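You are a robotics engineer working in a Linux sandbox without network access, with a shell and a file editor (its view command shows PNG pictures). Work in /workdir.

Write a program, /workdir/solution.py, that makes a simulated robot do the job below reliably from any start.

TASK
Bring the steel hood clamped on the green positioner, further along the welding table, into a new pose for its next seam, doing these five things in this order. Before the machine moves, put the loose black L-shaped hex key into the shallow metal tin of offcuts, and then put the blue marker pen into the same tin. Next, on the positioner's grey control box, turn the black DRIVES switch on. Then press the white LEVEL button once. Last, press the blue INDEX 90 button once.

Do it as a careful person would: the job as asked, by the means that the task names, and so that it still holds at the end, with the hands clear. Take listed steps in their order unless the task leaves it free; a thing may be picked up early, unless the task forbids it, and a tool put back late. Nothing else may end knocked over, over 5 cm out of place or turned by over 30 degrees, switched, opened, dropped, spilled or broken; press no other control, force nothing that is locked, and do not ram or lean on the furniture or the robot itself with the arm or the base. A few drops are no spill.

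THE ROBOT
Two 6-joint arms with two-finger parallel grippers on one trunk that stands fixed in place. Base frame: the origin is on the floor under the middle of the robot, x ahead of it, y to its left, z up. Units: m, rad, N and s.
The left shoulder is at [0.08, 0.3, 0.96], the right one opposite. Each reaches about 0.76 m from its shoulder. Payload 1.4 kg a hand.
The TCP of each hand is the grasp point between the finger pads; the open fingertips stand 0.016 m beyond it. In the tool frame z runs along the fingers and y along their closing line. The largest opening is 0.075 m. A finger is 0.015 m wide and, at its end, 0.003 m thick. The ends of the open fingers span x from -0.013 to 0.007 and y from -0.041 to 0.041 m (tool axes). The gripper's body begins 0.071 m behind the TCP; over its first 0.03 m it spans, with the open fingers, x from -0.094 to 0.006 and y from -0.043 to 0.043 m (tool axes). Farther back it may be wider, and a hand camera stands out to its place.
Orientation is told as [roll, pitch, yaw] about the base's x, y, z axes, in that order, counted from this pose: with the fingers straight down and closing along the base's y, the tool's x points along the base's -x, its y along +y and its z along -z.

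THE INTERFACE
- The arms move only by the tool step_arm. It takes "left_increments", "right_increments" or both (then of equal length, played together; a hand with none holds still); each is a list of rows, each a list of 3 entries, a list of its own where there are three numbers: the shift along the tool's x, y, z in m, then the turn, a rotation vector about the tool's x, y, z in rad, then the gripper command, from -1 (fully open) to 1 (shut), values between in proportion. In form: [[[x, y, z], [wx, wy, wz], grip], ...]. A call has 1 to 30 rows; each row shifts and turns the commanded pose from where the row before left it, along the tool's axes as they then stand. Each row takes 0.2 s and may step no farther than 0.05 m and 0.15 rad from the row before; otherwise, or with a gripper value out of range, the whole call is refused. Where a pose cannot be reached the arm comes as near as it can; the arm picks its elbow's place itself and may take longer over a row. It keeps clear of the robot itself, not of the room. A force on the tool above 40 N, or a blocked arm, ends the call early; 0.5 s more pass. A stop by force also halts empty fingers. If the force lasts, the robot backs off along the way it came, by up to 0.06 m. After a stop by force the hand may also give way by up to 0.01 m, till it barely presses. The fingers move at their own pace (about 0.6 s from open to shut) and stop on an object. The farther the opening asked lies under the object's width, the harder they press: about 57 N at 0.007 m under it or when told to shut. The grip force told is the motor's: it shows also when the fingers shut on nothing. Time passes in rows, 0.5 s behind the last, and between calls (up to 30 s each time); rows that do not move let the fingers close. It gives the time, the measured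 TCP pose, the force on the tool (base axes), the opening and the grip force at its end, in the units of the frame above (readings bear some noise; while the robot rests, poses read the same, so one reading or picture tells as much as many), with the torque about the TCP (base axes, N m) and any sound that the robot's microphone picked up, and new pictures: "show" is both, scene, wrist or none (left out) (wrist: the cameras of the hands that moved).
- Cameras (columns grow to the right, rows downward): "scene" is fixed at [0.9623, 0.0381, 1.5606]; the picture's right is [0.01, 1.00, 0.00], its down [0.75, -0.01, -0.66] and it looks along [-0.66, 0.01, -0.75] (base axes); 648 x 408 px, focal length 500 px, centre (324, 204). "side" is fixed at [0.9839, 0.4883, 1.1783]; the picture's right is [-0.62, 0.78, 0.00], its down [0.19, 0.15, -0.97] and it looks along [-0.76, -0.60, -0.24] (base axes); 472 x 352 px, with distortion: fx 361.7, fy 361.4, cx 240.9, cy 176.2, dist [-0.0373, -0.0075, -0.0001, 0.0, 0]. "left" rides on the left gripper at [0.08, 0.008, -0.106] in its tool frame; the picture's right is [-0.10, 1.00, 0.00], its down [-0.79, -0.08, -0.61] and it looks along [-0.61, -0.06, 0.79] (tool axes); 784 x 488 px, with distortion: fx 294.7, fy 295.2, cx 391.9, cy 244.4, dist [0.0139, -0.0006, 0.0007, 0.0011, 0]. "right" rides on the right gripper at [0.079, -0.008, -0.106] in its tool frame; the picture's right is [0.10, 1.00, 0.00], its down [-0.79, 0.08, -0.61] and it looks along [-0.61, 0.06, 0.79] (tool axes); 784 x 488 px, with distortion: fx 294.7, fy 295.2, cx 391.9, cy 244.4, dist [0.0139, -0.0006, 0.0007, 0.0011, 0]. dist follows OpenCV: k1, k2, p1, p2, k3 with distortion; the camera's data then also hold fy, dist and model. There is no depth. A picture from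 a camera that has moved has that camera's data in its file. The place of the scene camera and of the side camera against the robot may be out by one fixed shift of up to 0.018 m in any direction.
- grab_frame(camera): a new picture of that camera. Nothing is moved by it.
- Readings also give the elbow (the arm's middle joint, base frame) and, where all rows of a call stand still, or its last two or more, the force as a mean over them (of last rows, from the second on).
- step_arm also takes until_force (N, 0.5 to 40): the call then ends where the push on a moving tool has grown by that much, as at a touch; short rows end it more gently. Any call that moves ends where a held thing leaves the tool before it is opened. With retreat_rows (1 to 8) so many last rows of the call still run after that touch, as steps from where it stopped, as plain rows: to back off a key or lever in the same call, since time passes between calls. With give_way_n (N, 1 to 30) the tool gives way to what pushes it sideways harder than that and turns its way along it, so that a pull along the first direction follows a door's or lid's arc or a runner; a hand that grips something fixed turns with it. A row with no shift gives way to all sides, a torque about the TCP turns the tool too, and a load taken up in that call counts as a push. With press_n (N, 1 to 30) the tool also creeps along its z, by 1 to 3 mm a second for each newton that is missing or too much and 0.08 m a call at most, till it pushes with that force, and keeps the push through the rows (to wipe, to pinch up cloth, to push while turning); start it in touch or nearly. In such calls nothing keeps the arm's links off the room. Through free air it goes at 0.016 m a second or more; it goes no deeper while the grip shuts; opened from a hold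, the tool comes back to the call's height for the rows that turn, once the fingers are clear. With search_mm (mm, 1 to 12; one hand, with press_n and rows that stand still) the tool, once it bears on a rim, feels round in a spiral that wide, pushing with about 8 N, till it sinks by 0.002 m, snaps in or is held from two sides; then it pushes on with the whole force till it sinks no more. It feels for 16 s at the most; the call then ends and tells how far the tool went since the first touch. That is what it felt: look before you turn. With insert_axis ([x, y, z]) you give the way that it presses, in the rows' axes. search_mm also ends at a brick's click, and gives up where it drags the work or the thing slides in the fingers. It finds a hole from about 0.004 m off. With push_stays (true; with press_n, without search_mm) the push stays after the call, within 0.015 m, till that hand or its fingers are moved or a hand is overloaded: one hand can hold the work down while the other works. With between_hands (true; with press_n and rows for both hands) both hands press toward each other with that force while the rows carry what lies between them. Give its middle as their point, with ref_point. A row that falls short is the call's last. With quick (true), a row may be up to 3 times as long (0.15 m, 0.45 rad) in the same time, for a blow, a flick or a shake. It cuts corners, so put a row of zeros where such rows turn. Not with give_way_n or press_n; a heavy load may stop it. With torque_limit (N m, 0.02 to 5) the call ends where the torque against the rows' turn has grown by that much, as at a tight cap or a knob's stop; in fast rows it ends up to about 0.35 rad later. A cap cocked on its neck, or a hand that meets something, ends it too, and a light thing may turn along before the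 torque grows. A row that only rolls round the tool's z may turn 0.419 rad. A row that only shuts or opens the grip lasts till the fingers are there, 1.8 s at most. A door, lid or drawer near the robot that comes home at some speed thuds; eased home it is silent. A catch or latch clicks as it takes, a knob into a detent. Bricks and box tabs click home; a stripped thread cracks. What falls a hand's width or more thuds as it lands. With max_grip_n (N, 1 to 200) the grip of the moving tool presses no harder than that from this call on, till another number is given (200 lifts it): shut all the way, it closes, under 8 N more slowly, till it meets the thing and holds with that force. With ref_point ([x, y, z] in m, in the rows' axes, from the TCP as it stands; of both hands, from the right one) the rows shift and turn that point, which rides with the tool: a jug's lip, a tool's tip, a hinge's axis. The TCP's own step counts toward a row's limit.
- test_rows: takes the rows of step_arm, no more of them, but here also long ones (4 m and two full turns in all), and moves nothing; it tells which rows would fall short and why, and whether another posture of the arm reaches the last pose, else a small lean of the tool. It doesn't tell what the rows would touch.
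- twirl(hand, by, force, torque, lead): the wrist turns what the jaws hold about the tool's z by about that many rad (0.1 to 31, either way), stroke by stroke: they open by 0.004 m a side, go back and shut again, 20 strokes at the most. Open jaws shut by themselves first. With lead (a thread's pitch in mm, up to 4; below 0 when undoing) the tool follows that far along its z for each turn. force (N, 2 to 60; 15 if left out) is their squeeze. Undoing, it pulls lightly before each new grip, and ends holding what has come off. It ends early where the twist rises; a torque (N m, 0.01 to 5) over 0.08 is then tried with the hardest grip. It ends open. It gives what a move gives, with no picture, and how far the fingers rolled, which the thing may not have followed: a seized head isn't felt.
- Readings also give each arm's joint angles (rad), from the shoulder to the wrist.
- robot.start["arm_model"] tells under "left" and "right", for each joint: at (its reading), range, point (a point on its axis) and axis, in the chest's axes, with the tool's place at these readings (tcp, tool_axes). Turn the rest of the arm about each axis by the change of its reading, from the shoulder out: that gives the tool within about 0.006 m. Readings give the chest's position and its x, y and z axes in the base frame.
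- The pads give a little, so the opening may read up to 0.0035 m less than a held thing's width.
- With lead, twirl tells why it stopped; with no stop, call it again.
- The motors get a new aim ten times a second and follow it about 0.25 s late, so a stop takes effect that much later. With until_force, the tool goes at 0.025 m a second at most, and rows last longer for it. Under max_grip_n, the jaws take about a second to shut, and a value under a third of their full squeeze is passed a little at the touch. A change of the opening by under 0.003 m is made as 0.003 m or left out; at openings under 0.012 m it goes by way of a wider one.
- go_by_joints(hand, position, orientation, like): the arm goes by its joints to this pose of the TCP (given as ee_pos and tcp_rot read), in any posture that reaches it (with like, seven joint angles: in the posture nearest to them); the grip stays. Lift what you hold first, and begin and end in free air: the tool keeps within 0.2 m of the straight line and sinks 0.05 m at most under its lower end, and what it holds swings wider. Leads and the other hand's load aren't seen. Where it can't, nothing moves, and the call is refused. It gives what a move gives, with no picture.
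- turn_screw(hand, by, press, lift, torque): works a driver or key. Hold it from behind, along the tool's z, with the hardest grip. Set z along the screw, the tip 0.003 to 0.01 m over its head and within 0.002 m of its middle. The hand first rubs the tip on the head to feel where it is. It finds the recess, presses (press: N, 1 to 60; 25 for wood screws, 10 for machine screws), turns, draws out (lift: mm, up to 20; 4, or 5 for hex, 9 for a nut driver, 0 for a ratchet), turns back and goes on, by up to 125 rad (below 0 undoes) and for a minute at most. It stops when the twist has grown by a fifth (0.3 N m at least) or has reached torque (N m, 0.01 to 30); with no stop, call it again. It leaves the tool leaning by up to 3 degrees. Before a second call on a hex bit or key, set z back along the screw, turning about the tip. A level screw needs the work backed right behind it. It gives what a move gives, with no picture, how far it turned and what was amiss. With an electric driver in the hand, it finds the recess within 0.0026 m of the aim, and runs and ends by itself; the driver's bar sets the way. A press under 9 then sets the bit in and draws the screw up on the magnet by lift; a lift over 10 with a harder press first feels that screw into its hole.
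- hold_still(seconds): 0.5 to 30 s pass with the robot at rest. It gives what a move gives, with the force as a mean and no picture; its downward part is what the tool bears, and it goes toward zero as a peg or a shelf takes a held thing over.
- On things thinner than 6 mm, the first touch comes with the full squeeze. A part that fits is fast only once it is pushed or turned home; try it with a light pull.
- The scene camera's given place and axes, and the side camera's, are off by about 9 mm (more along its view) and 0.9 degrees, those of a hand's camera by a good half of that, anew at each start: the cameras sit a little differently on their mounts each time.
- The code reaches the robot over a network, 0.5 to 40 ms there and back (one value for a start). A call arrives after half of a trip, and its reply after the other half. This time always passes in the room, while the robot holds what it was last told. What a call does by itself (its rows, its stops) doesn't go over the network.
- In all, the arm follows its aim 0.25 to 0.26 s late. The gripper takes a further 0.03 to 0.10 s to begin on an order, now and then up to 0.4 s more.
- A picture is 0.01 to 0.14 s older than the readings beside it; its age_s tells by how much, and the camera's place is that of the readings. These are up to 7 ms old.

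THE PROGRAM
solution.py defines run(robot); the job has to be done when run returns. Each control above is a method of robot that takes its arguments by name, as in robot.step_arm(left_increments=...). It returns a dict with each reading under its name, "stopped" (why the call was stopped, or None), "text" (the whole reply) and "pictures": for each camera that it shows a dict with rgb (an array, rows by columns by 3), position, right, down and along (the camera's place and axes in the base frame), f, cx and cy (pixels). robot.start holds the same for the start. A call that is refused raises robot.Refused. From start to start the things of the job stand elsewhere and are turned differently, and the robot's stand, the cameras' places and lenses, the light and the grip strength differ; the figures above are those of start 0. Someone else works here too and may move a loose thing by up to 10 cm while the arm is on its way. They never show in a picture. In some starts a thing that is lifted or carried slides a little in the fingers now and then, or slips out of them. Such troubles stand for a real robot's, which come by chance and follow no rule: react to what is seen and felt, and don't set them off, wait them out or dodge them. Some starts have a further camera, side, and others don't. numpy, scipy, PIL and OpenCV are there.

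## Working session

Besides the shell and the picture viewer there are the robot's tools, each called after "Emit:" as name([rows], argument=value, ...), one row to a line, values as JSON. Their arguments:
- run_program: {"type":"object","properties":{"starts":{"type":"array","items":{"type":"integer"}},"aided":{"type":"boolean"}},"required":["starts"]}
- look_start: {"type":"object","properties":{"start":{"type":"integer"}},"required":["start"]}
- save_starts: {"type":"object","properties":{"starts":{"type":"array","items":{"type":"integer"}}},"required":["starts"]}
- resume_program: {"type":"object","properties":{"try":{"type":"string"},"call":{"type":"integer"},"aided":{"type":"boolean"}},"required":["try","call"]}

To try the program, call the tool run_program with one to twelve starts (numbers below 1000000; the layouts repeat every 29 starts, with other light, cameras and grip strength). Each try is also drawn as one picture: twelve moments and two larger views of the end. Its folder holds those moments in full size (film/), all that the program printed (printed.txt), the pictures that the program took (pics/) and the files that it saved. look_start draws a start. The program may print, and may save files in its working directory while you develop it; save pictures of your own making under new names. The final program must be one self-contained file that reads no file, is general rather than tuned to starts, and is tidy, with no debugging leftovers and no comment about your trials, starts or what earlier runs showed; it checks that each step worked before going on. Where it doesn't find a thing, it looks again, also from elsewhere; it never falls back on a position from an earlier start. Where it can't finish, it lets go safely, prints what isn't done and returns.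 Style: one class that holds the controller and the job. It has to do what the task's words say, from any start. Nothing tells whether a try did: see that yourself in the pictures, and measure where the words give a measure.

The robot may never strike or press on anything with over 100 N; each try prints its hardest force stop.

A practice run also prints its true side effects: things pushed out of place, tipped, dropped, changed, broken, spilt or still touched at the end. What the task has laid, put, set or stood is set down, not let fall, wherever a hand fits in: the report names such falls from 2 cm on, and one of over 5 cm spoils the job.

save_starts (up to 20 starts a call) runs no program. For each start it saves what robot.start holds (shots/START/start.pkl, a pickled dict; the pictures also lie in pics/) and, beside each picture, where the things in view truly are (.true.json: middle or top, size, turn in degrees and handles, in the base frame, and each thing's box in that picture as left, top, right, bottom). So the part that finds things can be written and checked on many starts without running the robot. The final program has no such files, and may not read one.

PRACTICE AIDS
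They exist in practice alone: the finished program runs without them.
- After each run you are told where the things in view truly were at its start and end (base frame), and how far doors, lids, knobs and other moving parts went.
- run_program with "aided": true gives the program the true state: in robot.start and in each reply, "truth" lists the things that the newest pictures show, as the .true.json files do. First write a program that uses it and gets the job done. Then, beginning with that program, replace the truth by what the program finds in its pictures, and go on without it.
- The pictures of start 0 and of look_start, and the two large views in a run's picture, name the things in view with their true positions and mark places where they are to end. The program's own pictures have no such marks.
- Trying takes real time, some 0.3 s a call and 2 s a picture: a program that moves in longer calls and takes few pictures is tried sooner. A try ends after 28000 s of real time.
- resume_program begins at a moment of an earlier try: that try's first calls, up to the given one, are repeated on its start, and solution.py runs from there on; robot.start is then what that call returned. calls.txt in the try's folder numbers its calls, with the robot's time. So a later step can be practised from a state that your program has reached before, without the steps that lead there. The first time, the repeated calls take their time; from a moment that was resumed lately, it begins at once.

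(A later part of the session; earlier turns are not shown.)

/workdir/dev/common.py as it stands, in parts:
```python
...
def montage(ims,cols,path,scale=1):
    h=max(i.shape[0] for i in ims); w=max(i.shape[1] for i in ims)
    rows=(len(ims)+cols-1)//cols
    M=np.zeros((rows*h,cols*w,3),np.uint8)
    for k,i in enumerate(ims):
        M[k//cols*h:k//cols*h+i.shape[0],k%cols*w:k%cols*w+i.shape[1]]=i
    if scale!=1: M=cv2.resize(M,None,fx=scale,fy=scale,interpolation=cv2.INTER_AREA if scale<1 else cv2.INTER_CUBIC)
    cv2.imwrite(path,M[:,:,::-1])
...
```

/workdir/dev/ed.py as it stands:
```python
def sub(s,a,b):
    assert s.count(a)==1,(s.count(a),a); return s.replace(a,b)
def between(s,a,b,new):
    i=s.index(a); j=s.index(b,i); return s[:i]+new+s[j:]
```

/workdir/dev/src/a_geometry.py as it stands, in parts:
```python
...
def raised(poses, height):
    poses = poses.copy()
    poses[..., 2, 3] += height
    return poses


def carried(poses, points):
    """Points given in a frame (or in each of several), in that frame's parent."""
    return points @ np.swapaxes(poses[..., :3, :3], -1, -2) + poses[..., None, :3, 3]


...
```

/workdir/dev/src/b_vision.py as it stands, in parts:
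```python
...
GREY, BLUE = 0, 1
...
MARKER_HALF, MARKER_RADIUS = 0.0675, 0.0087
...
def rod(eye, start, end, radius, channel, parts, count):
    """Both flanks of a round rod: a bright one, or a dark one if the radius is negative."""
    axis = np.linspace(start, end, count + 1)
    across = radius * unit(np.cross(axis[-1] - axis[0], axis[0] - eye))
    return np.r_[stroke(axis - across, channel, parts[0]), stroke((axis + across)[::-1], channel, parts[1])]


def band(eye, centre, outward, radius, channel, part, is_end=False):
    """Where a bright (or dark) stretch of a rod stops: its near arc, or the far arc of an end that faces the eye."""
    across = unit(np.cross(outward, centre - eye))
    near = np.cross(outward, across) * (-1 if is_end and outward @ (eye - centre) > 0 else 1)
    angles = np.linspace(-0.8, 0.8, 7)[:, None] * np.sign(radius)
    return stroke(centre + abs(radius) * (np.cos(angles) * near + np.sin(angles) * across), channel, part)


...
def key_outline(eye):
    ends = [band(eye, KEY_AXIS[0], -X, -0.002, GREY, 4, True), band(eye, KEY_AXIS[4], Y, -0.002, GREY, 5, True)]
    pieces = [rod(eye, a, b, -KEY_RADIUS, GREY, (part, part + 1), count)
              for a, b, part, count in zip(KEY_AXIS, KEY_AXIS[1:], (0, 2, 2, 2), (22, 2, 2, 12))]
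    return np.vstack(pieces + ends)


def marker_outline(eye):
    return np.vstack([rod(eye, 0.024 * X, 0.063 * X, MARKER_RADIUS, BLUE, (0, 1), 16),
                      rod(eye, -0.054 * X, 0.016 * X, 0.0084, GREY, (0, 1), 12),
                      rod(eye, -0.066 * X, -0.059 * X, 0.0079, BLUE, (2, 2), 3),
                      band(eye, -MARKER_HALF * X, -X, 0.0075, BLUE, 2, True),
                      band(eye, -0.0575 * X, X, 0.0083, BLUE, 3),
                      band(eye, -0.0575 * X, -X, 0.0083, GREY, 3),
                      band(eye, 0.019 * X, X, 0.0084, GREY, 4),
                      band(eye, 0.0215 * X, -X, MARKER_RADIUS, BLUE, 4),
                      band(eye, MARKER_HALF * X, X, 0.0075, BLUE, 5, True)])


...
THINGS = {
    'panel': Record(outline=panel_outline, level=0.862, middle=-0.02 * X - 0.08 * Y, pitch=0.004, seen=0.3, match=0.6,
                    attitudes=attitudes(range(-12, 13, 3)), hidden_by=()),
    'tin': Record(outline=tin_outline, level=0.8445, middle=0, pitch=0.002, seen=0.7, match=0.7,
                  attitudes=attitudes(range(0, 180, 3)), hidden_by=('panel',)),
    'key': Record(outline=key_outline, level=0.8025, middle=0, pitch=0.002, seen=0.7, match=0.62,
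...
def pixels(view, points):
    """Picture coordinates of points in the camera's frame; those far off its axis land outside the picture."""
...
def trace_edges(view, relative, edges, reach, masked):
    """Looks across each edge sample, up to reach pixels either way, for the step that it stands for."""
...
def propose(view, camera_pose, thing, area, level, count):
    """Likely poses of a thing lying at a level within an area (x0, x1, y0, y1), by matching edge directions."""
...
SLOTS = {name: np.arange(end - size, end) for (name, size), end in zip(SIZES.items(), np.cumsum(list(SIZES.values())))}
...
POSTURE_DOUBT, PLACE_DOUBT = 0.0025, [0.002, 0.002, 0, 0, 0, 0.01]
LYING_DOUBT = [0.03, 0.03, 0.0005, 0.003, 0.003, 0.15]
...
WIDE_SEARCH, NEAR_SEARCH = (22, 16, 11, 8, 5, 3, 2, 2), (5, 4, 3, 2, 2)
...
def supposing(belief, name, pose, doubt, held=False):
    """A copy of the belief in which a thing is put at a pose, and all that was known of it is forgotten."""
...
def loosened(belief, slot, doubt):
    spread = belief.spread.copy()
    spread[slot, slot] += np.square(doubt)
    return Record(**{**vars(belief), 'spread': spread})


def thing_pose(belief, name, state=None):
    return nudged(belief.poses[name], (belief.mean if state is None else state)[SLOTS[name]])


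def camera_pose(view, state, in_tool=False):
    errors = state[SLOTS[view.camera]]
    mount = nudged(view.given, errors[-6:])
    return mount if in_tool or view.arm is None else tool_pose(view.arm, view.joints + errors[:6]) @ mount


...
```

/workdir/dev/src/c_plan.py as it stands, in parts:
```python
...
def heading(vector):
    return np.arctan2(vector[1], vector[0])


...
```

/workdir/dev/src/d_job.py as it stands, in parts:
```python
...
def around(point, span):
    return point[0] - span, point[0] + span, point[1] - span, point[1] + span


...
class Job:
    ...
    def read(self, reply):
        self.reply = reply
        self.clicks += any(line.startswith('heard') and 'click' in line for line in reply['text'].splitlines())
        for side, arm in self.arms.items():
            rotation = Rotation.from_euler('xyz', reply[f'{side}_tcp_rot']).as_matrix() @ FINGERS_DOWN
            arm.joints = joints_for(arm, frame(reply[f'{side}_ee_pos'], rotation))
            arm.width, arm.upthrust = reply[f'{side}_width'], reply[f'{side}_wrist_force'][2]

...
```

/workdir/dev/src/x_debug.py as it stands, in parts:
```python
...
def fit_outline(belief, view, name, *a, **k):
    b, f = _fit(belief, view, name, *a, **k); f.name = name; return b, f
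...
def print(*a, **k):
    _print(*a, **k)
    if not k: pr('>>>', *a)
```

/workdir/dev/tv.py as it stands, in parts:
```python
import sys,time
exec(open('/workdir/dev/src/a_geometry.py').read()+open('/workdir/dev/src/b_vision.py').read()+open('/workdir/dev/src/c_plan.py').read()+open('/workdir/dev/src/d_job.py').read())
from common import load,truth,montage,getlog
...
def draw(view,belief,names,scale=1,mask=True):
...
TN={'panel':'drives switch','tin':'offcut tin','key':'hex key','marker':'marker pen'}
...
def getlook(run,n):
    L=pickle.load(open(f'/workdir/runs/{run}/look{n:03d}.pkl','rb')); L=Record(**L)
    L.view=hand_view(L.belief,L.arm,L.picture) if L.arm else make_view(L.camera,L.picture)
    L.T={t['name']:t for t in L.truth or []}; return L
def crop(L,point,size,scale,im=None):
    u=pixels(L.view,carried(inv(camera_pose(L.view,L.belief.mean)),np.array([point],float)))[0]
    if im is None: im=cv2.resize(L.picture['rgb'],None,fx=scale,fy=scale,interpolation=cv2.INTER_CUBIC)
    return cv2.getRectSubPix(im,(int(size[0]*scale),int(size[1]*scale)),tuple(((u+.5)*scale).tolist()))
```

View /workdir/dev/z.png

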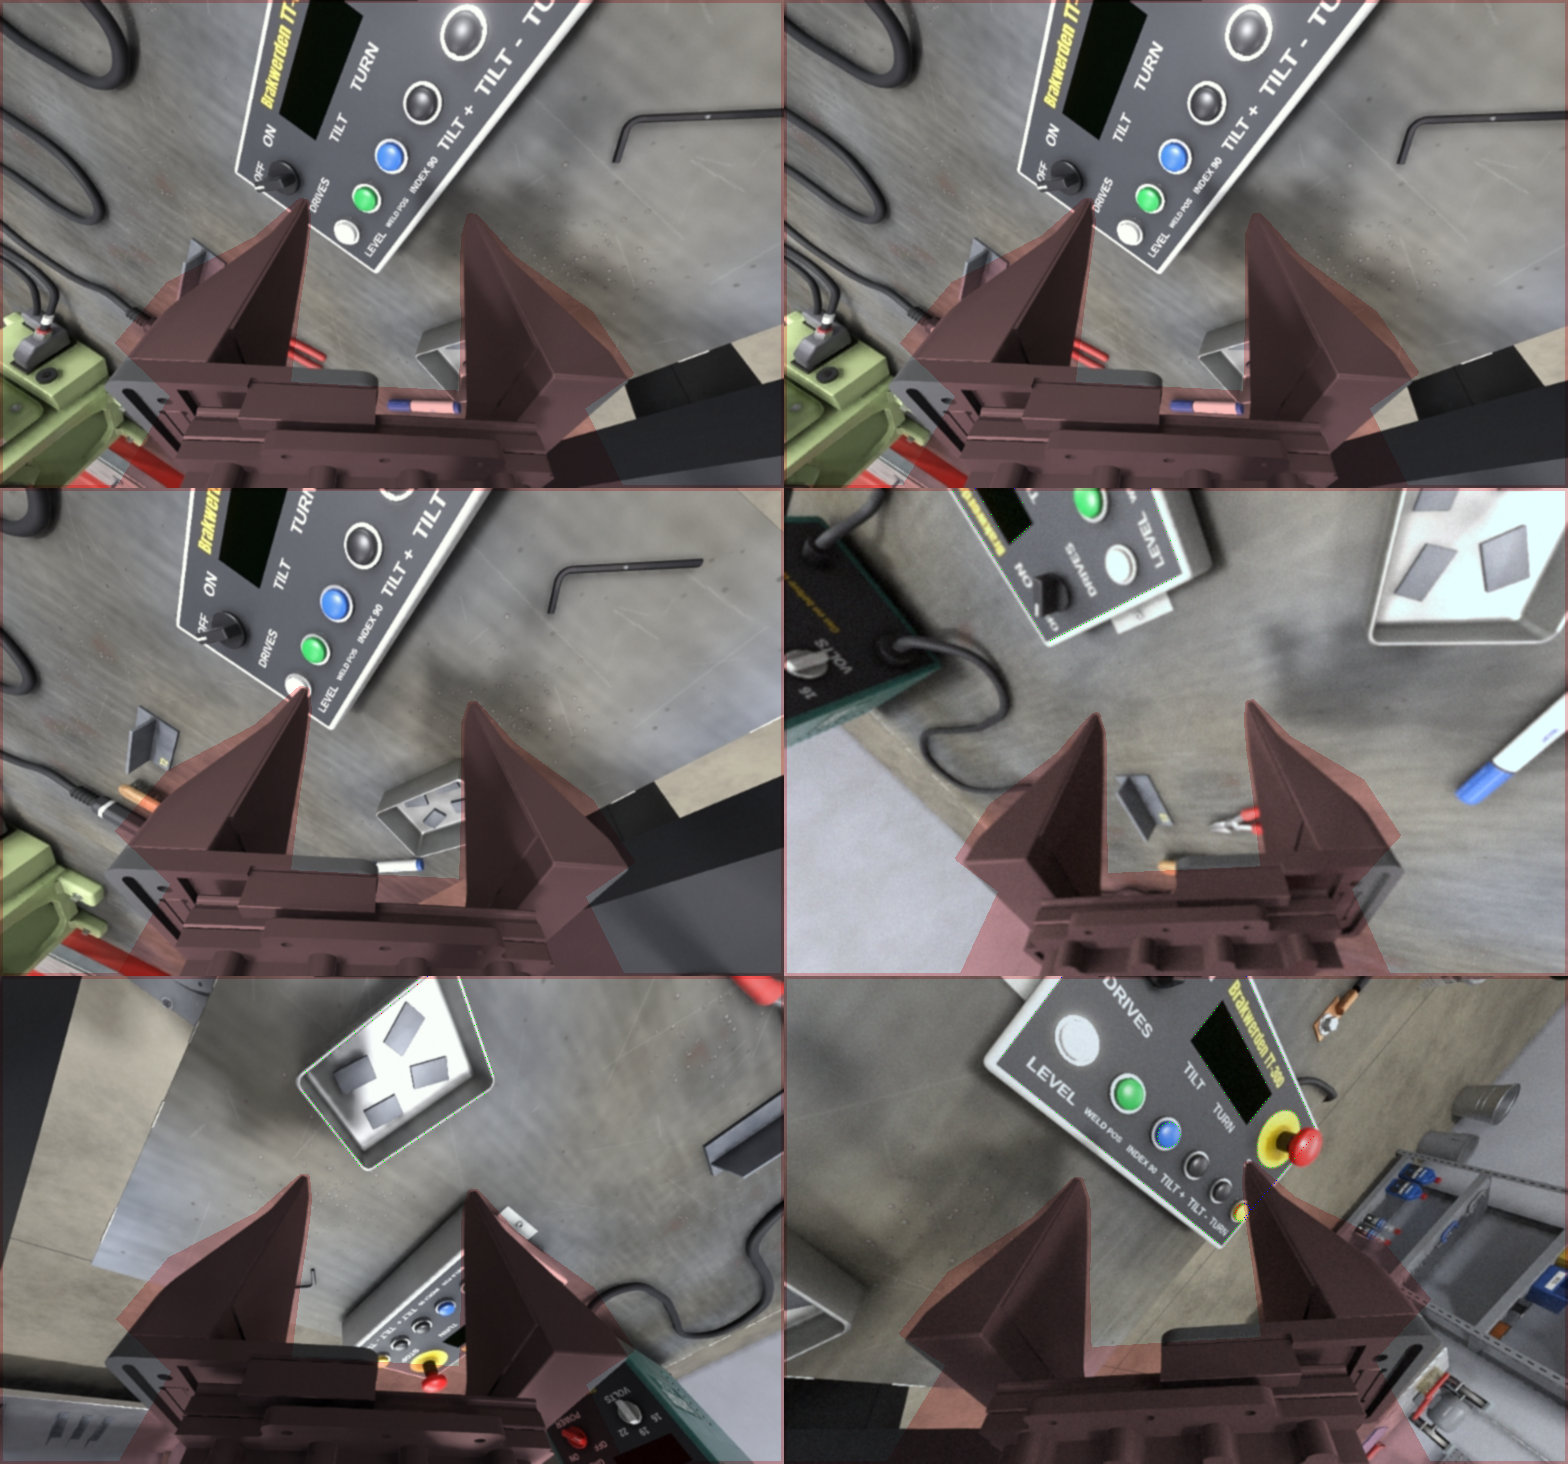

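```bash
cd /workdir/dev; cat > t18.py <<'E'
from tv import *
ims=[]
for run,n in [('020_start21',4),('020_start21',7),('020_start21',8)]:
    L=getlook(run,n); b=loosened(L.belief,SLOTS[L.camera][:6],POSTURE_DOUBT); v=L.view; th=THINGS['panel']
    c=np.array(L.T['drives switch']['centre']); area=around(c,0.14); cam=camera_pose(v,b.mean)
    print(n,c)
    best=None
    for e in (0,-.008,.008,-.016,.016,-.024,.024,-.032,.032):
        for pose in propose(v,cam,th,area,th.level+e,3):
            bb=supposing(b,'panel',raised(pose,-e),LYING_DOUBT)
            r=[fit_outline(bb,v,'panel',R) for R in (WIDE_SEARCH[2:],WIDE_SEARCH)]
            print('  ',e,(pose[:2,3]*1e3).round(),round(np.degrees(heading(pose[:3,0]))),['%.2f/%.2f/%.1f'%(f.match,f.seen,f.strain) for _,f in r])
            for B,f in r:
                if best is None or f.match*min(f.seen,.3)>best[0]: best=(f.match*min(f.seen,.3),B)
    print(best[1].mean[SLOTS[L.camera]])
    ims.append(draw(v,best[1],['panel'],1))
montage(ims,2,'z.png',1)
E
python t18.py
```

```text
4 [ 0.676 -0.036  0.875]
   0 [684.  -4.] 3 ['0.39/0.59/1.3', '0.98/0.53/2.5']
   0 [692.  80.] 6 ['0.11/0.84/1.5', '0.12/0.81/1.7']
   0 [672. -88.] 3 ['0.19/0.43/0.7', '0.24/0.43/0.8']
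   -0.008 [680.   8.] 6 ['0.39/0.59/1.4', '0.98/0.53/2.6']
   -0.008 [696.  84.] 6 ['0.11/0.86/1.6', '0.11/0.87/0.4']
   -0.008 [692. -84.] 3 ['0.24/0.43/0.6', '0.22/0.39/1.2']
   0.008 [688. -12.] 3 ['0.34/0.55/1.6', '0.98/0.53/2.5']
   0.008 [672.  56.] 12 ['0.05/0.74/1.8', '0.17/0.74/1.4']
   0.008 [672. -92.] 3 ['0.21/0.43/0.7', '0.13/0.44/1.0']
   -0.016 [684.  12.] 3 ['0.24/0.64/1.7', '0.98/0.53/2.7']
   -0.016 [676.  72.] 6 ['0.11/0.86/0.4', '0.15/0.81/1.0']
   -0.016 [692. -80.] 3 ['0.24/0.43/0.7', '0.22/0.39/1.2']
   0.016 [688. -16.] 3 ['0.38/0.57/1.8', '0.98/0.53/2.5']
   0.016 [684.  32.] 3 ['0.15/0.76/0.9', '0.20/0.71/1.5']
   0.016 [672. 104.] 6 ['0.11/0.90/0.6', '0.13/0.87/1.0']
   -0.024 [684.  20.] 3 ['0.21/0.69/2.9', '0.98/0.53/2.8']
   -0.024 [684.  72.] 3 ['0.12/0.86/0.3', '0.14/0.81/1.1']
   -0.024 [692. -76.] 3 ['0.19/0.44/0.5', '0.22/0.39/1.3']
   0.024 [684. -16.] 3 ['0.37/0.57/1.7', '0.98/0.53/2.5']
   0.024 [676.  36.] 6 ['0.15/0.78/0.7', '0.14/0.77/1.3']
   0.024 [672.  64.] 6 ['0.13/0.83/0.4', '0.15/0.81/0.9']
   -0.032 [684.  28.] 3 ['0.15/0.76/0.8', '0.20/0.71/1.5']
   -0.032 [684.  72.] 3 ['0.12/0.86/0.3', '0.14/0.81/1.1']
   -0.032 [692. -72.] 3 ['0.19/0.44/0.6', '0.22/0.39/1.4']
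   0.032 [680. -24.] 0 ['0.15/0.59/1.2', '0.39/0.59/1.4']
   0.032 [648. -60.] 12 ['0.07/0.50/1.5', '0.13/0.55/3.1']
   0.032 [664.  36.] 9 ['0.14/0.77/1.1', '0.22/0.73/4.5']
[ 0.0014 -0.0044  0.0174  0.0616  0.0172  0.0046 -0.0045  0.0017  0.0046 -0.0004  0.0014 -0.0046]
7 [ 0.676 -0.036  0.875]
   0 [704.   8.] 3 ['0.41/0.46/2.8', '0.96/0.47/2.9']
   0 [696.  88.] 6 ['0.13/0.73/0.7', '0.13/0.73/0.6']
   0 [692. -80.] 3 ['0.37/0.33/0.5', '0.34/0.27/1.2']
   -0.008 [684.  16.] 6 ['0.41/0.49/2.1', '0.96/0.47/2.7']
   -0.008 [676.  84.] 6 ['0.11/0.75/0.6', '0.16/0.69/1.2']
   -0.008 [708.  84.] 3 ['0.13/0.67/0.6', '0.13/0.73/0.6']
   0.008 [688.  -0.] 3 ['0.43/0.49/2.5', '0.96/0.47/2.6']
   0.008 [668.  68.] 0 ['0.08/0.75/0.8', '0.06/0.74/0.9']
   0.008 [668. -84.] 3 ['0.28/0.35/0.6', '0.27/0.35/0.6']
   -0.016 [688.  20.] 3 ['0.30/0.50/1.0', '0.96/0.47/2.8']
   -0.016 [684.  96.] 3 ['0.12/0.75/0.3', '0.13/0.77/0.7']
   -0.016 [692. -72.] 3 ['0.37/0.33/0.5', '0.37/0.33/0.5']
   0.016 [684.  -4.] 3 ['0.41/0.49/2.4', '0.39/0.49/2.4']
   0.016 [656.  -8.] 6 ['0.12/0.55/1.1', '0.22/0.50/1.9']
   0.016 [684.  44.] 3 ['0.16/0.65/0.4', '0.16/0.66/0.7']
   -0.024 [688.  32.] 3 ['0.30/0.50/1.2', '0.96/0.47/2.9']
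   -0.024 [688.  80.] 3 ['0.12/0.74/0.3', '0.16/0.69/1.3']
   -0.024 [656.  28.] 6 ['0.10/0.66/2.0', '0.22/0.50/2.3']
   0.024 [684. -12.] 3 ['0.34/0.48/1.3', '0.41/0.49/2.3']
   0.024 [680.  44.] 3 ['0.15/0.65/0.4', '0.23/0.57/1.7']
   0.024 [668. 104.] 6 ['0.13/0.77/0.7', '0.13/0.77/0.8']
   -0.032 [692.  40.] 3 ['0.15/0.59/1.1', '0.29/0.56/2.0']
   -0.032 [688.  84.] 3 ['0.11/0.75/0.7', '0.14/0.70/1.2']
   -0.032 [656.  36.] 6 ['0.08/0.66/0.8', '0.23/0.50/2.4']
   0.032 [680. -20.] 3 ['0.23/0.49/0.7', '0.45/0.49/2.5']
   0.032 [672.  40.] 6 ['0.16/0.67/1.2', '0.25/0.53/1.0']
   0.032 [648. -24.] 9 ['0.13/0.52/1.4', '0.13/0.50/1.4']
[ 0.0008 -0.0009  0.014   0.062   0.0112  0.0012 -0.0045  0.0017  0.0046 -0.0005  0.0015 -0.0047]
8 [ 0.676 -0.036  0.875]
   0 [684. -12.] 3 ['0.23/0.69/1.0', '0.97/0.56/2.5']
   0 [696.  72.] 3 ['0.12/0.90/0.5', '0.12/0.89/0.6']
   0 [688. -96.] 3 ['0.24/0.44/0.7', '0.22/0.40/1.2']
   -0.008 [684.  -4.] 3 ['0.23/0.69/1.1', '0.96/0.56/2.6']
   -0.008 [692.  72.] 6 ['0.12/0.90/0.6', '0.13/0.90/0.8']
   -0.008 [688. -92.] 3 ['0.24/0.44/0.7', '0.22/0.40/1.3']
   0.008 [684. -20.] 3 ['0.20/0.64/1.4', '0.96/0.56/2.5']
   0.008 [676.  48.] 9 ['0.05/0.82/0.7', '0.09/0.79/3.7']
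   0.008 [796.  68.] 0 ['0.04/0.76/0.3', '0.08/0.80/1.1']
   -0.016 [680.   4.] 3 ['0.21/0.75/2.6', '0.18/0.73/2.0']
   -0.016 [676.  68.] 3 ['0.11/0.91/0.3', '0.13/0.87/1.0']
   -0.016 [688. -88.] 3 ['0.24/0.44/0.7', '0.22/0.40/1.3']
   0.016 [688. -24.] 3 ['0.26/0.63/2.3', '0.96/0.56/2.5']
   0.016 [684.  32.] 3 ['0.12/0.83/1.0', '0.16/0.79/1.2']
   0.016 [676.  60.] 6 ['0.11/0.89/0.8', '0.13/0.86/1.2']
   -0.024 [680.  20.] 9 ['0.10/0.71/3.6', '0.14/0.76/2.9']
   -0.024 [672.  72.] 9 ['0.07/0.89/1.8', '0.07/0.88/2.2']
   -0.024 [688. -84.] 3 ['0.24/0.44/0.8', '0.22/0.40/1.4']
   0.024 [684. -32.] 3 ['0.24/0.58/1.4', '0.96/0.56/2.5']
   0.024 [680.  20.] 3 ['0.12/0.84/0.9', '0.21/0.80/4.4']
   0.024 [676.  84.] 3 ['0.08/0.89/0.2', '0.11/0.88/1.1']
   -0.032 [668.  76.] 12 ['0.08/0.89/1.5', '0.07/0.89/2.0']
   -0.032 [680.  28.] 9 ['0.06/0.75/1.0', '0.16/0.70/2.4']
   -0.032 [684.   4.] 9 ['0.28/0.57/1.6', '0.97/0.56/2.7']
   0.032 [672. -40.] 9 ['0.23/0.57/1.2', '0.24/0.54/0.8']
   0.032 [644. -44.] 9 ['0.03/0.56/0.3', '0.21/0.57/1.7']
   0.032 [684.  44.] -12 ['0.11/0.92/1.8', '0.04/0.89/0.9']
[ 0.0009 -0.0023  0.017   0.0593  0.0264  0.0136 -0.0045  0.0017  0.0046 -0.0002  0.0012 -0.0043]
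```

```bash
cd /workdir/dev; cat > t17.py <<'E'
from tv import *
ims=[]
for run,n,name in [('020_start20',9,'key'),('020_start20',10,'key'),('020_start20',11,'key'),('020_start18',10,'key'),('019_start14',10,'key'),('019_start13',9,'key'),('020_start20',23,'marker'),('020_start16',23,'marker'),('019_start13',10,'key')]:
    L=getlook(run,n); B=getlook(run,n+1).belief
    if name in B.held: 
        B=loosened(L.belief,SLOTS[L.camera][:6],POSTURE_DOUBT); B,f=fit_outline(loosened(B,SLOTS[name],PLACE_DOUBT),L.view,name,WIDE_SEARCH[2:]); print(f)
    im=draw(L.view,B,[name] if name in B.poses else [],2,mask=False)
    L.belief=B
    ims.append(crop(L,L.T[TN[name]]['centre'],(250,220),2,im))
montage(ims,3,'z.png',1)
E
python t17.py
```

```text
namespace(seen=np.float64(1.0), match=np.float64(0.556104006330398), strain=np.float64(0.6551870716023585))
```

View /workdir/dev/z.png

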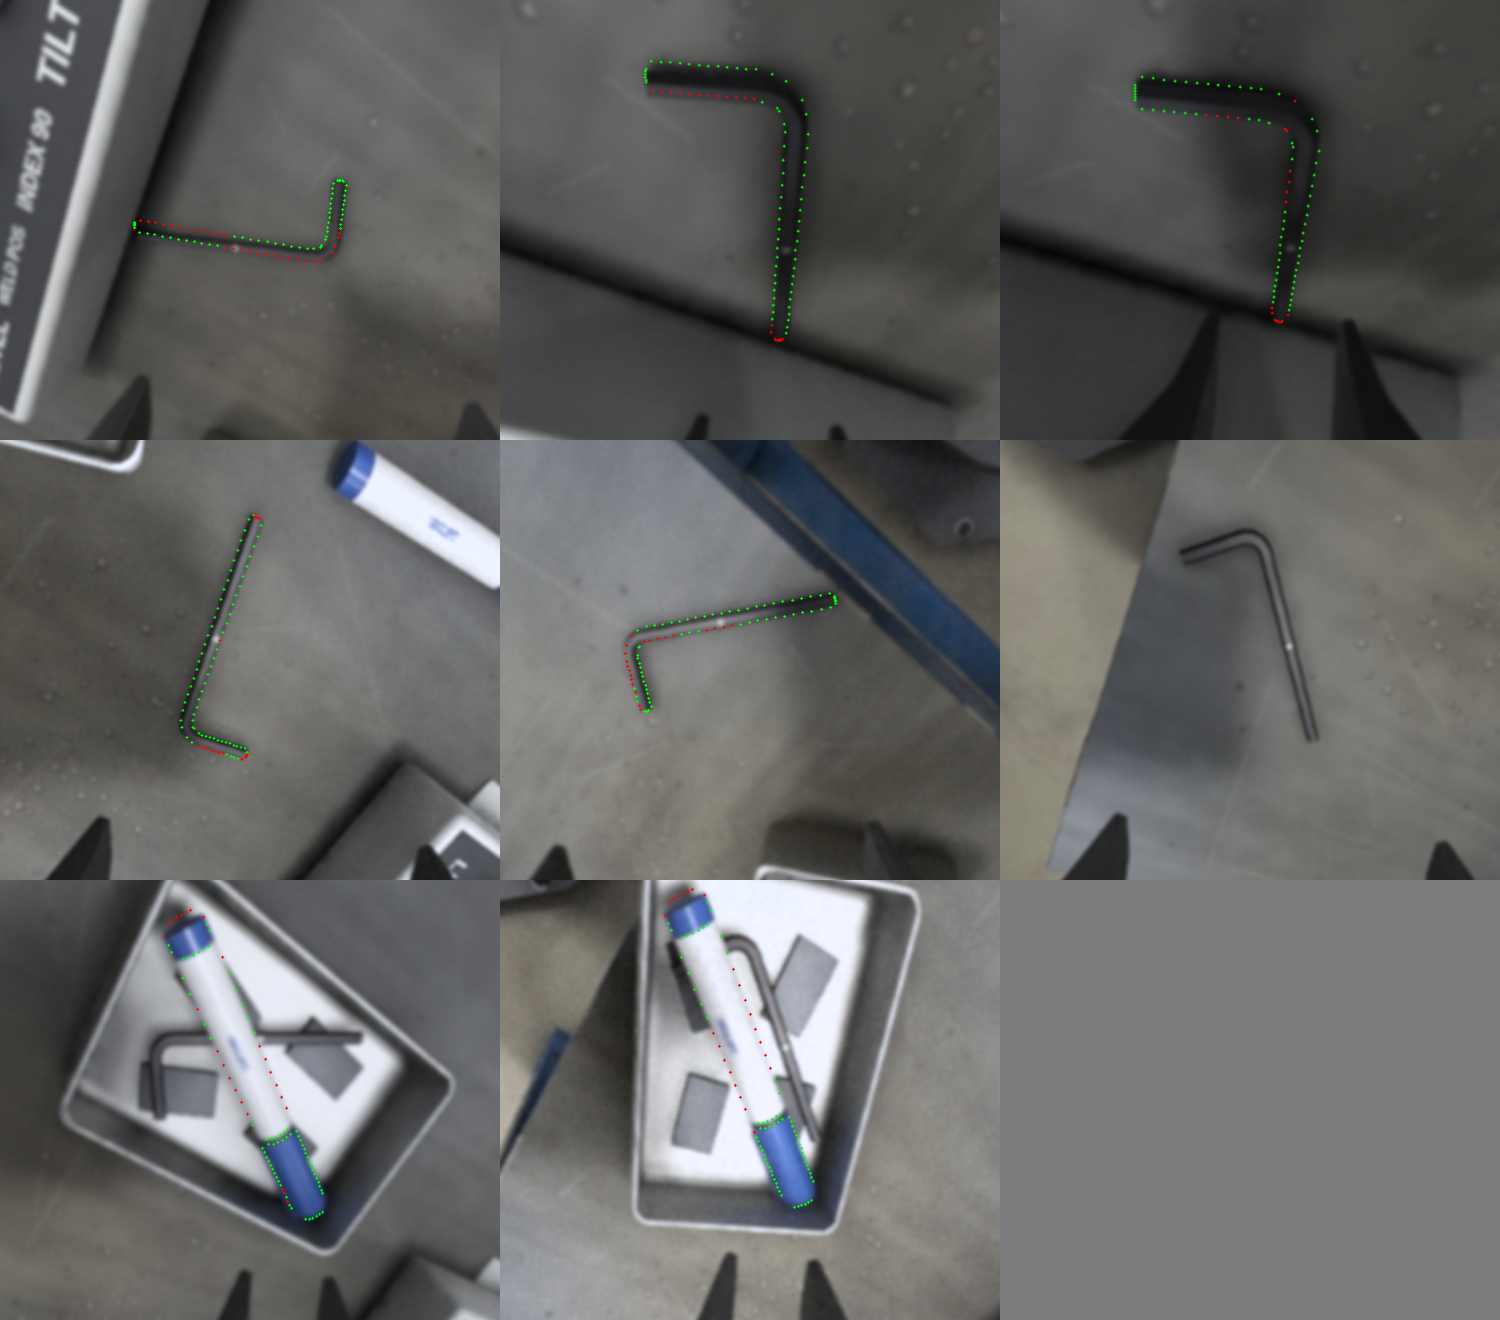

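```bash
cd /workdir/dev; cat > t19.py <<'E'
from tv import *
import re,os
rows=[]
for d in sorted(glob.glob('/workdir/runs/019*')+glob.glob('/workdir/runs/020*')):
    run=os.path.basename(d)
    for l in open(d+'/trace.txt'):
        m=re.match(r'\s+ok L(\d+) marker n',l)
        if not m: continue
        n=int(m.group(1)); L=getlook(run,n); B=getlook(run,n+1).belief
        if 'marker' in B.held or not L.arm: continue
        rel=inv(camera_pose(L.view,B.mean))@thing_pose(B,'marker'); eye=inv(rel)[:3,3]; E=marker_outline(eye)
        t=trace_edges(L.view,rel,E,7,True); ex=pixels(L.view,carried(rel,E[:,:3])); sh=((t.hits-ex)*t.normals).sum(1)*carried(rel,E[:,:3])[:,2]/295*1e3
        g=np.cumsum([0,32,24,6,6,6,6,6,6,6]); 
        print(run[4:],n,'tin' if thing_pose(B,'marker')[2,3]>.813 else '   ',(eye*1e3).round(),' '.join('%5.1f'%(np.median(sh[a:b][t.found[a:b]]) if t.found[a:b].sum()>2 else np.nan) for a,b in zip(g,g[1:])))
E
python t19.py
```

```text
start10 20     [-65.   5. 260.]  -0.0   0.1  -0.3   2.7   0.1  -0.1  -0.3   0.2   0.0
start10 21     [-97.  12. 159.]   0.1   0.0   nan   nan   0.0  -0.0  -0.1   0.2   0.2
start10 26 tin [ 60. -68. 265.]  -0.2   0.2  -0.4   1.4   0.1  -0.1  -0.0   0.1   0.1
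start11 17     [ -3. -91. 261.]  -0.4  -0.1  -0.4   1.5   0.4  -0.4  -0.2  -0.0  -0.3
start11 18     [-87.   2. 164.]   0.0  -0.0  -0.3   nan   0.1  -0.0  -0.2   0.1   0.1
start11 23 tin [-104.   58.  252.]   0.1   0.3  -0.3   2.7   0.0  -0.0  -0.1   0.1   0.1
start12 17     [-55.  22. 260.]   0.2   0.0  -0.4   2.1   0.7  -0.2  -0.6   0.6  -0.6
start12 18     [-95.   8. 167.]   0.1   0.0  -0.4   2.8   0.3   0.0  -0.2   0.0   0.0
start12 23 tin [-83.  70. 248.]   0.5   0.4  -0.1   3.0   0.5  -0.0  -0.3   0.3   0.2
start13 20     [ 41.  72. 246.]   0.1   0.1  -0.4   1.5   0.1  -0.3   0.0  -0.0  -0.6
start13 21     [ 98. -10. 144.]  -0.1  -0.0  -0.7   0.5   0.0  -0.1  -0.0   0.0   nan
start13 26 tin [ 24. 118. 254.]   0.5   0.0   0.0   1.4   0.4  -0.1  -0.1   0.1  -0.2
start14 18     [-24. -66. 265.]  -0.3  -0.0  -0.5   1.6   0.5  -0.2  -0.3   0.1   0.0
start14 19     [-102.    9.  168.]  -0.0  -0.1  -0.5   2.6   0.1   0.0  -0.2   0.1   0.2
start14 24 tin [ 52. -43. 264.]  -0.5   0.5  -0.1   1.6   0.3  -0.2  -0.3   0.0   0.1
start15 17     [ 67.  10. 267.]  -0.0  -0.3  -0.8   0.4   1.1  -1.0  -0.0  -0.2  -0.7
start15 18     [-94.   5. 170.]   0.1  -0.0  -0.5   2.9   0.2  -0.1  -0.3   0.2  -0.1
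start15 23 tin [-92.  42. 261.]  -0.2  -0.0  -0.2   4.2   0.0   0.0  -0.2  -0.1  -0.0
start16 17     [-71. -52. 265.]  -0.4  -0.1  -0.4   2.8   0.1  -0.1  -0.1   0.1  -0.0
start16 18     [-91.   3. 171.]   0.1   0.1  -0.4   nan   0.1  -0.0   0.0   0.0  -0.2
start16 23 tin [-98.  -3. 261.]   0.5   0.1   0.4   4.4   0.1  -0.0  -0.2   0.1   0.2
start18 18     [ 23.  97. 260.]  -0.1  -0.1  -0.6   0.3   1.6  -1.3  -0.0  -0.1  -0.6
start18 19     [-98.   1. 159.]   0.0   0.0  -0.4   2.4   0.2  -0.0  -0.3   0.1  -0.1
start18 24 tin [-70. -48. 264.]  -0.4   0.2  -0.3   2.7   0.2   0.1  -0.1  -0.0   0.2
start19 17     [101.  29. 260.]  -0.0  -0.1  -0.8   0.5   0.7  -0.7  -0.5   0.5   0.4
start19 18     [ 85. -13. 167.]  -0.2  -0.1  -0.7   0.6   0.3  -0.3  -0.0   0.0   nan
start19 23 tin [ 64.   7. 275.]   0.4   0.1  -0.5   0.7   0.7  -0.7  -0.0   0.1  -0.3
start20 17     [-35.  56. 275.]   0.2   0.0  -0.3   1.1   0.9  -0.8  -0.1   0.1  -0.5
start20 18     [-111.    7.  166.]  -0.6   0.0  -0.4   2.5   0.2  -0.0  -0.2   0.1  -0.0
start20 23 tin [-103.   -5.  254.]  -0.1   0.6   0.3   5.0   0.2   0.1  -0.2   0.1   0.2
start21 22     [-79.  60. 263.]  -0.1  -0.1  -0.3   3.3   0.6  -0.3  -0.6   0.3  -0.3
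start21 23     [-100.   12.  170.]   0.1  -0.1  -0.3   3.2   0.2   0.0  -0.2  -0.1   0.0
start21 28 tin [-27.  52. 264.]   0.1   0.2  -0.2   1.9   0.1  -0.0  -0.2  -0.0  -0.1
start22 17     [-70. -21. 269.]  -0.3  -0.1  -0.4   2.6   0.2  -0.1  -0.6  -0.0  -0.1
start22 18     [-86.  48. 263.]   0.1  -0.0  -0.5   2.2   0.6  -0.4  -0.5   0.4  -0.6
start22 19     [-116.  -10.  140.]  -0.5   0.0   nan   nan   nan   nan  -0.1   0.1   0.0
start22 24 tin [ -3. -95. 263.]  -0.0   0.1  -0.1   1.9   0.1  -0.1  -0.2  -0.0  -0.0
```

```bash
cd /workdir/dev; python - <<'E'
from ed import *
p='src/b_vision.py'; s=open(p).read()
s=sub(s,"rod(eye, -0.066 * X, -0.059 * X, 0.0079, BLUE, (2, 2), 3),","rod(eye, -0.064 * X, -0.059 * X, 0.0083, BLUE, (2, 2), 3),")
s=sub(s,"band(eye, -MARKER_HALF * X, -X, 0.0075, BLUE, 2, True),","band(eye, -0.0649 * X, -X, 0.008, BLUE, 2, True),")
open(p,'w').write(s)
E
sed -i 's/        rel=inv(camera_pose(L.view,B.mean))/        B,f=fit_outline(loosened(loosened(B,SLOTS[L.camera][:6],POSTURE_DOUBT),SLOTS["marker"],[.004,.004,0,0,0,.02]),L.view,"marker",NEAR_SEARCH); print("%.2f"%f.match,end=" ")\n&/' t19.py; python t19.py
```

```text
0.93 start10 20     [-65.   5. 259.]  -0.0   0.1   0.0  -0.5  -0.1   0.1  -0.3   0.1   0.2
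0.98 start10 21     [-97.  12. 159.]   0.1   0.0  -0.0   nan   0.0  -0.0  -0.1   0.1   0.2
0.94 start10 26 tin [ 59. -68. 266.]  -0.1   0.3   0.1  -0.4  -0.2   0.0  -0.1   0.1   0.1
0.85 start11 17     [ -2. -91. 259.]  -0.4  -0.0   0.0  -0.7  -0.0   0.0  -0.2  -0.0   0.0
0.86 start11 18     [-87.   2. 164.]  -0.0  -0.0   0.0   nan   0.1  -0.0  -0.1   0.1   0.1
0.90 start11 23 tin [-103.   59.  254.]   0.1   0.2   0.1   0.5   0.1  -0.0  -0.1   0.3   0.1
0.92 start12 17     [-54.  24. 258.]   0.3   0.1   0.1  -0.6   0.2   0.2  -0.3   0.3  -0.1
0.88 start12 18     [-95.   8. 166.]   0.1   0.1   0.0  -0.2   0.2   0.2  -0.1  -0.0   0.0
0.84 start12 23 tin [-82.  71. 249.]   0.5   0.3   0.5   0.1   0.4  -0.0  -0.3   0.3   0.2
0.97 start13 20     [ 40.  72. 246.]   0.1   0.1   0.1  -0.4  -0.2   0.0   0.0  -0.1  -0.5
0.82 start13 21     [ 98. -10. 144.]  -0.2  -0.0  -0.5  -0.5  -0.2   0.1  -0.1   0.0   nan
0.79 start13 26 tin [ 21. 118. 254.]   0.4   0.1   0.4  -0.5   0.0   0.1  -0.0  -0.1  -0.1
0.80 start14 18     [-23. -66. 264.]  -0.3   0.0   0.1  -0.5   0.1   0.1  -0.3   0.1   0.2
0.84 start14 19     [-103.    9.  167.]  -0.1  -0.0  -0.0  -0.1   0.0   0.1  -0.1   0.0   0.2
0.88 start14 24 tin [ 50. -44. 264.]  -0.6   0.5  -0.1  -0.2   0.0   0.0  -0.3   0.0   0.1
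0.83 start15 17     [ 67.   9. 264.]  -0.1  -0.1  -0.3  -0.7   0.3  -0.2  -0.2  -0.0  -0.3
0.83 start15 18     [-94.   4. 169.]   0.2  -0.0   0.0   2.6   0.0   0.1  -0.2   0.0  -0.0
0.80 start15 23 tin [-87.  43. 264.]  -0.2  -0.1   0.3   0.4   0.1  -0.1  -0.3  -0.0   0.2
0.79 start16 17     [-71. -52. 264.]  -0.4  -0.0  -0.0  -0.2  -0.1   0.1  -0.1   0.1   0.1
0.89 start16 18     [-91.   3. 170.]   0.1   0.1   0.1  -0.2  -0.1   0.0  -0.0   0.0  -0.2
0.73 start16 23 tin [-93.  -3. 265.]   0.4   0.0   0.5   0.6   0.4  -0.2  -0.3   0.3   0.4
0.94 start18 18     [ 24.  95. 257.]   0.1   0.0  -0.1  -0.6   0.3  -0.1  -0.3   0.2  -0.2
0.84 start18 19     [-98.   1. 159.]   0.0   0.1   0.0  -0.4   0.1   0.1  -0.1   0.0   0.1
0.89 start18 24 tin [-72. -48. 263.]  -0.4   0.2   0.3   0.0   0.1   0.2  -0.1  -0.0   0.2
0.91 start19 17     [ 99.  29. 260.]  -0.0  -0.0  -0.4  -0.6   0.1  -0.1  -0.7   0.6   0.2
0.83 start19 18     [ 84. -13. 167.]  -0.2  -0.0  -0.4  -0.4  -0.0   0.0  -0.0   0.0   nan
0.78 start19 23 tin [ 59.   8. 275.]   0.4   0.0  -0.2  -0.6  -0.1  -0.1   0.0  -0.0  -0.3
0.95 start20 17     [-34.  56. 272.]   0.3   0.1   0.2  -0.8   0.2  -0.0  -0.2   0.1  -0.1
0.87 start20 18     [-110.    7.  165.]  -0.2   0.0  -0.0  -0.2   0.0   0.2  -0.2   0.0   0.0
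0.63 start20 23 tin [-100.   -5.  257.]  -0.1   0.5   0.6   1.5   0.3  -0.1  -0.3   0.1   0.3
0.88 start21 22     [-78.  60. 262.]  -0.1  -0.1   0.1   0.2   0.5  -0.3  -0.4   0.1   0.1
0.84 start21 23     [-100.   12.  170.]   0.1  -0.1   0.1   0.1   0.2   0.1  -0.2  -0.1   0.1
0.89 start21 28 tin [-28.  52. 264.]   0.1   0.2   0.3  -0.5  -0.0   0.2  -0.2   0.0  -0.0
0.81 start22 17     [-70. -22. 268.]  -0.3  -0.1   0.1  -0.3   0.0   0.0  -0.5  -0.1   0.0
0.95 start22 18     [-84.  48. 261.]   0.1   0.0  -0.0  -0.1   0.2  -0.0  -0.3   0.2   0.0
0.80 start22 19     [-116.  -10.  140.]  -0.5   0.0   nan   nan   nan   nan  -0.1   0.1   0.1
0.87 start22 24 tin [ -4. -95. 263.]   0.0   0.2   0.1  -0.3  -0.0   0.1  -0.2  -0.0  -0.0
```

```bash
cd /workdir/dev; sed -i 's/-0.0649 \* X/-0.0652 * X/' src/b_vision.py; cat > t20.py <<'E'
from tv import *
import re,os
rows=[]
for d in sorted(glob.glob('/workdir/runs/019*')+glob.glob('/workdir/runs/020*')):
    run=os.path.basename(d)
    for l in open(d+'/trace.txt'):
        m=re.match(r'\s+ok L(\d+) key n.*match (\S+)',l)
        if not m: continue
        n=int(m.group(1)); L=getlook(run,n); B=getlook(run,n+1).belief
        if 'key' in B.held or not L.arm: continue
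        rel=inv(camera_pose(L.view,B.mean))@thing_pose(B,'key'); eye=inv(rel)[:3,3]; E=key_outline(eye)
        t=trace_edges(L.view,rel,E,4,True); ex=pixels(L.view,carried(rel,E[:,:3])); sh=((t.hits-ex)*t.normals).sum(1)*carried(rel,E[:,:3])[:,2]/295*1e3
        g=np.cumsum([0,22,22,8,12,12,6,6]); 
        print(run[4:],n,m.group(2),'tin' if thing_pose(B,'key')[2,3]>.806 else '   ','%-18s'%(eye*1e3).round(),' '.join('%5.1f'%(np.median(sh[a:b][t.found[a:b]]) if t.found[a:b].sum()>2 else np.nan) for a,b in zip(g,g[1:])),'|',' '.join('%.1f'%t.good[a:b].mean() for a,b in zip(g,g[1:])))
E
python t20.py
```

```text
start10 9 0.94     [-69.  14. 273.]     0.3   0.2   0.4   0.2  -0.4  -0.3  -0.1 | 1.0 1.0 1.0 1.0 0.5 1.0 0.8
start10 10 0.92     [-113.  -26.  190.]   0.3   0.2  -0.5   0.1  -0.1  -0.0   nan | 1.0 1.0 0.6 0.8 0.6 1.0 0.0
start10 12 0.88     [-157.  -51.  274.]   0.5   0.4   nan  -0.0  -1.3  -0.4  -0.3 | 0.9 0.8 0.1 1.0 0.5 1.0 1.0
start10 13 0.92     [-111.  -27.  187.]   0.3   0.2   0.4   0.0  -2.2  -0.0   nan | 1.0 1.0 1.0 0.8 0.2 1.0 0.0
start10 18 0.94 tin [-119.  -17.  264.]   0.3   0.2   0.1  -0.2  -0.3   0.1  -0.2 | 0.9 1.0 0.9 1.0 1.0 1.0 1.0
start11 9 0.97     [ 60.  42. 265.]     0.4   0.4  -0.2   0.4   0.1  -0.2   0.1 | 1.0 0.9 0.8 1.0 1.0 1.0 0.9
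start11 10 0.87     [131.  -2. 134.]     0.3   0.2   0.5  -0.2  -0.2   0.4  -0.1 | 1.0 1.0 0.8 0.9 1.0 0.6 1.0
start11 15 0.96 tin [ 74.  74. 257.]     0.2   0.1   0.2   0.3   0.1  -0.0  -0.1 | 1.0 0.9 1.0 1.0 1.0 1.0 1.0
start12 9 0.81     [ 20.  89. 263.]     0.3   0.1   0.1   0.4   0.1  -0.2  -0.2 | 1.0 0.6 0.9 1.0 1.0 0.8 1.0
start12 10 0.78     [127.  -5. 133.]     0.3   0.2   0.4   1.0   0.2   0.0  -0.2 | 1.0 0.9 0.7 0.2 0.9 1.0 1.0
start12 15 0.99 tin [ 60.  85. 250.]     0.1   0.0   0.1   0.3   0.2  -0.0  -0.0 | 1.0 0.9 1.0 1.0 0.8 1.0 1.0
start13 12 0.83     [ 83.  -4. 269.]     0.8   0.4   0.8   0.6   0.2  -0.5  -0.2 | 1.0 1.0 0.9 0.9 1.0 0.7 0.7
start13 13 0.82     [133.  -4. 134.]     0.3   0.2   0.5  -0.1  -0.2   0.1  -0.0 | 1.0 1.0 0.7 0.6 0.8 0.9 0.9
start13 18 0.97 tin [ 88.  25. 258.]     0.2   0.1   0.2   0.3   0.1  -0.0  -0.1 | 1.0 1.0 1.0 1.0 0.9 1.0 1.0
start14 9 0.90     [-77.   1. 262.]     0.4   0.2   0.6   0.1  -0.3  -0.1  -0.3 | 1.0 1.0 0.9 1.0 0.8 0.8 0.9
start14 10 0.58     [-63. -69. 264.]     0.7   0.3   0.4   0.2  -3.0   0.2  -0.0 | 0.5 1.0 0.5 1.0 0.0 0.6 0.9
start14 11 0.72     [-117.   -5.  182.]   0.4   0.4  -0.4   nan   nan  -0.0   nan | 1.0 1.0 0.6 0.2 0.0 1.0 0.0
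start14 16 0.86 tin [-82.   8. 268.]     0.2  -0.0   0.2   0.1   0.3   0.0  -0.4 | 0.9 0.8 0.8 1.0 0.8 1.0 1.0
start15 9 1.00     [-30. -69. 272.]     0.3   0.2   0.3   0.3   0.0  -0.3  -0.1 | 1.0 1.0 1.0 1.0 1.0 1.0 1.0
start15 10 0.88     [140. -16. 138.]     0.3   0.1   0.3  -0.0   1.3   0.1  -0.1 | 1.0 1.0 1.0 1.0 0.2 1.0 1.0
start15 15 0.84 tin [ 88.  10. 269.]     0.3   0.3   0.4   0.4   0.2  -0.1  -0.4 | 1.0 1.0 1.0 1.0 1.0 1.0 0.3
start16 9 0.98     [ 42.  75. 264.]     0.1  -0.0   0.2   0.4   0.2  -0.1  -0.1 | 1.0 0.9 1.0 1.0 1.0 0.9 1.0
start16 10 0.96     [132.  -1. 135.]     0.3   0.2   0.2  -0.1  -0.2   0.1  -0.1 | 1.0 1.0 0.9 1.0 1.0 0.9 1.0
start16 15 0.81 tin [ 81.  18. 265.]     0.3   0.1   0.2   0.2   0.1  -0.0  -0.1 | 1.0 0.8 1.0 0.9 0.9 0.4 1.0
start18 9 0.66     [ 19. -72. 266.]     0.6   0.4   0.8   0.8   0.3   0.4   nan | 0.8 1.0 0.8 1.0 0.9 0.6 0.1
start18 10 0.56     [-43. -86. 264.]     0.5   0.3   0.7   0.7  -3.9  -0.3   0.1 | 0.6 1.0 1.0 1.0 0.1 0.2 0.3
start18 11 0.95     [120.  -6. 155.]     0.3   0.2   0.3  -0.0  -0.1   0.1  -0.1 | 1.0 1.0 0.8 0.9 1.0 1.0 1.0
start18 16 0.92 tin [ 57. -80. 262.]     0.2   0.2   0.5   0.3   0.2  -0.1   0.0 | 1.0 1.0 0.7 1.0 0.8 1.0 1.0
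start19 9 0.80     [ 12.  86. 264.]     0.2  -3.3  -1.5   0.8   0.1  -0.8  -0.3 | 1.0 0.4 0.5 1.0 0.9 1.0 1.0
start19 10 0.98     [-74. -21. 185.]     0.3   0.2  -0.1   0.1  -0.6  -0.2   nan | 1.0 1.0 1.0 0.8 0.5 1.0 0.0
start19 15 0.94 tin [ 19. -12. 280.]     0.4   0.2   0.7   0.2   0.0  -0.1  -0.1 | 0.8 1.0 0.9 1.0 1.0 1.0 1.0
start20 9 0.64     [ 73.  83. 261.]    -1.5  -1.2  -0.5   0.3   0.7   1.0   0.4 | 0.5 0.5 0.4 0.9 0.8 0.8 1.0
start20 10 0.53     [132. -13. 125.]     0.3   0.2   0.5  -1.5   0.2   nan  -0.2 | 0.9 0.9 0.8 0.0 0.9 0.0 1.0
start20 15 0.91 tin [ 61. -71. 266.]     0.4   0.3   0.3   0.7   0.3  -0.1  -0.0 | 0.9 0.9 1.0 1.0 0.8 1.0 1.0
start21 14 0.91     [ 32.  84. 266.]     0.1  -1.7  -0.2   0.6   0.1  -0.3   0.1 | 1.0 0.5 0.6 1.0 1.0 1.0 1.0
start21 15 1.00     [-107.  -21.  179.]   0.2   0.2   0.2   0.2  -0.2  -0.1   nan | 1.0 1.0 1.0 0.6 0.6 1.0 0.0
start21 20 0.89 tin [-74.  10. 267.]     0.4   0.2  -0.3   0.3   0.1  -0.0   0.0 | 1.0 0.9 0.7 1.0 1.0 0.7 1.0
start22 9 0.73     [-72. -37. 269.]     0.4   0.3  -0.0   0.4  -3.3   0.0  -0.1 | 1.0 1.0 0.7 1.0 0.0 1.0 0.5
start22 10 0.69     [-122.  -26.  175.]   0.3   0.3  -0.6   0.0  -1.9   0.0   nan | 1.0 1.0 0.6 0.8 0.0 1.0 0.0
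start22 15 0.99 tin [-60. -84. 261.]     0.2   0.1   0.4   0.2   0.1  -0.0  -0.0 | 1.0 1.0 1.0 1.0 1.0 1.0 1.0
```

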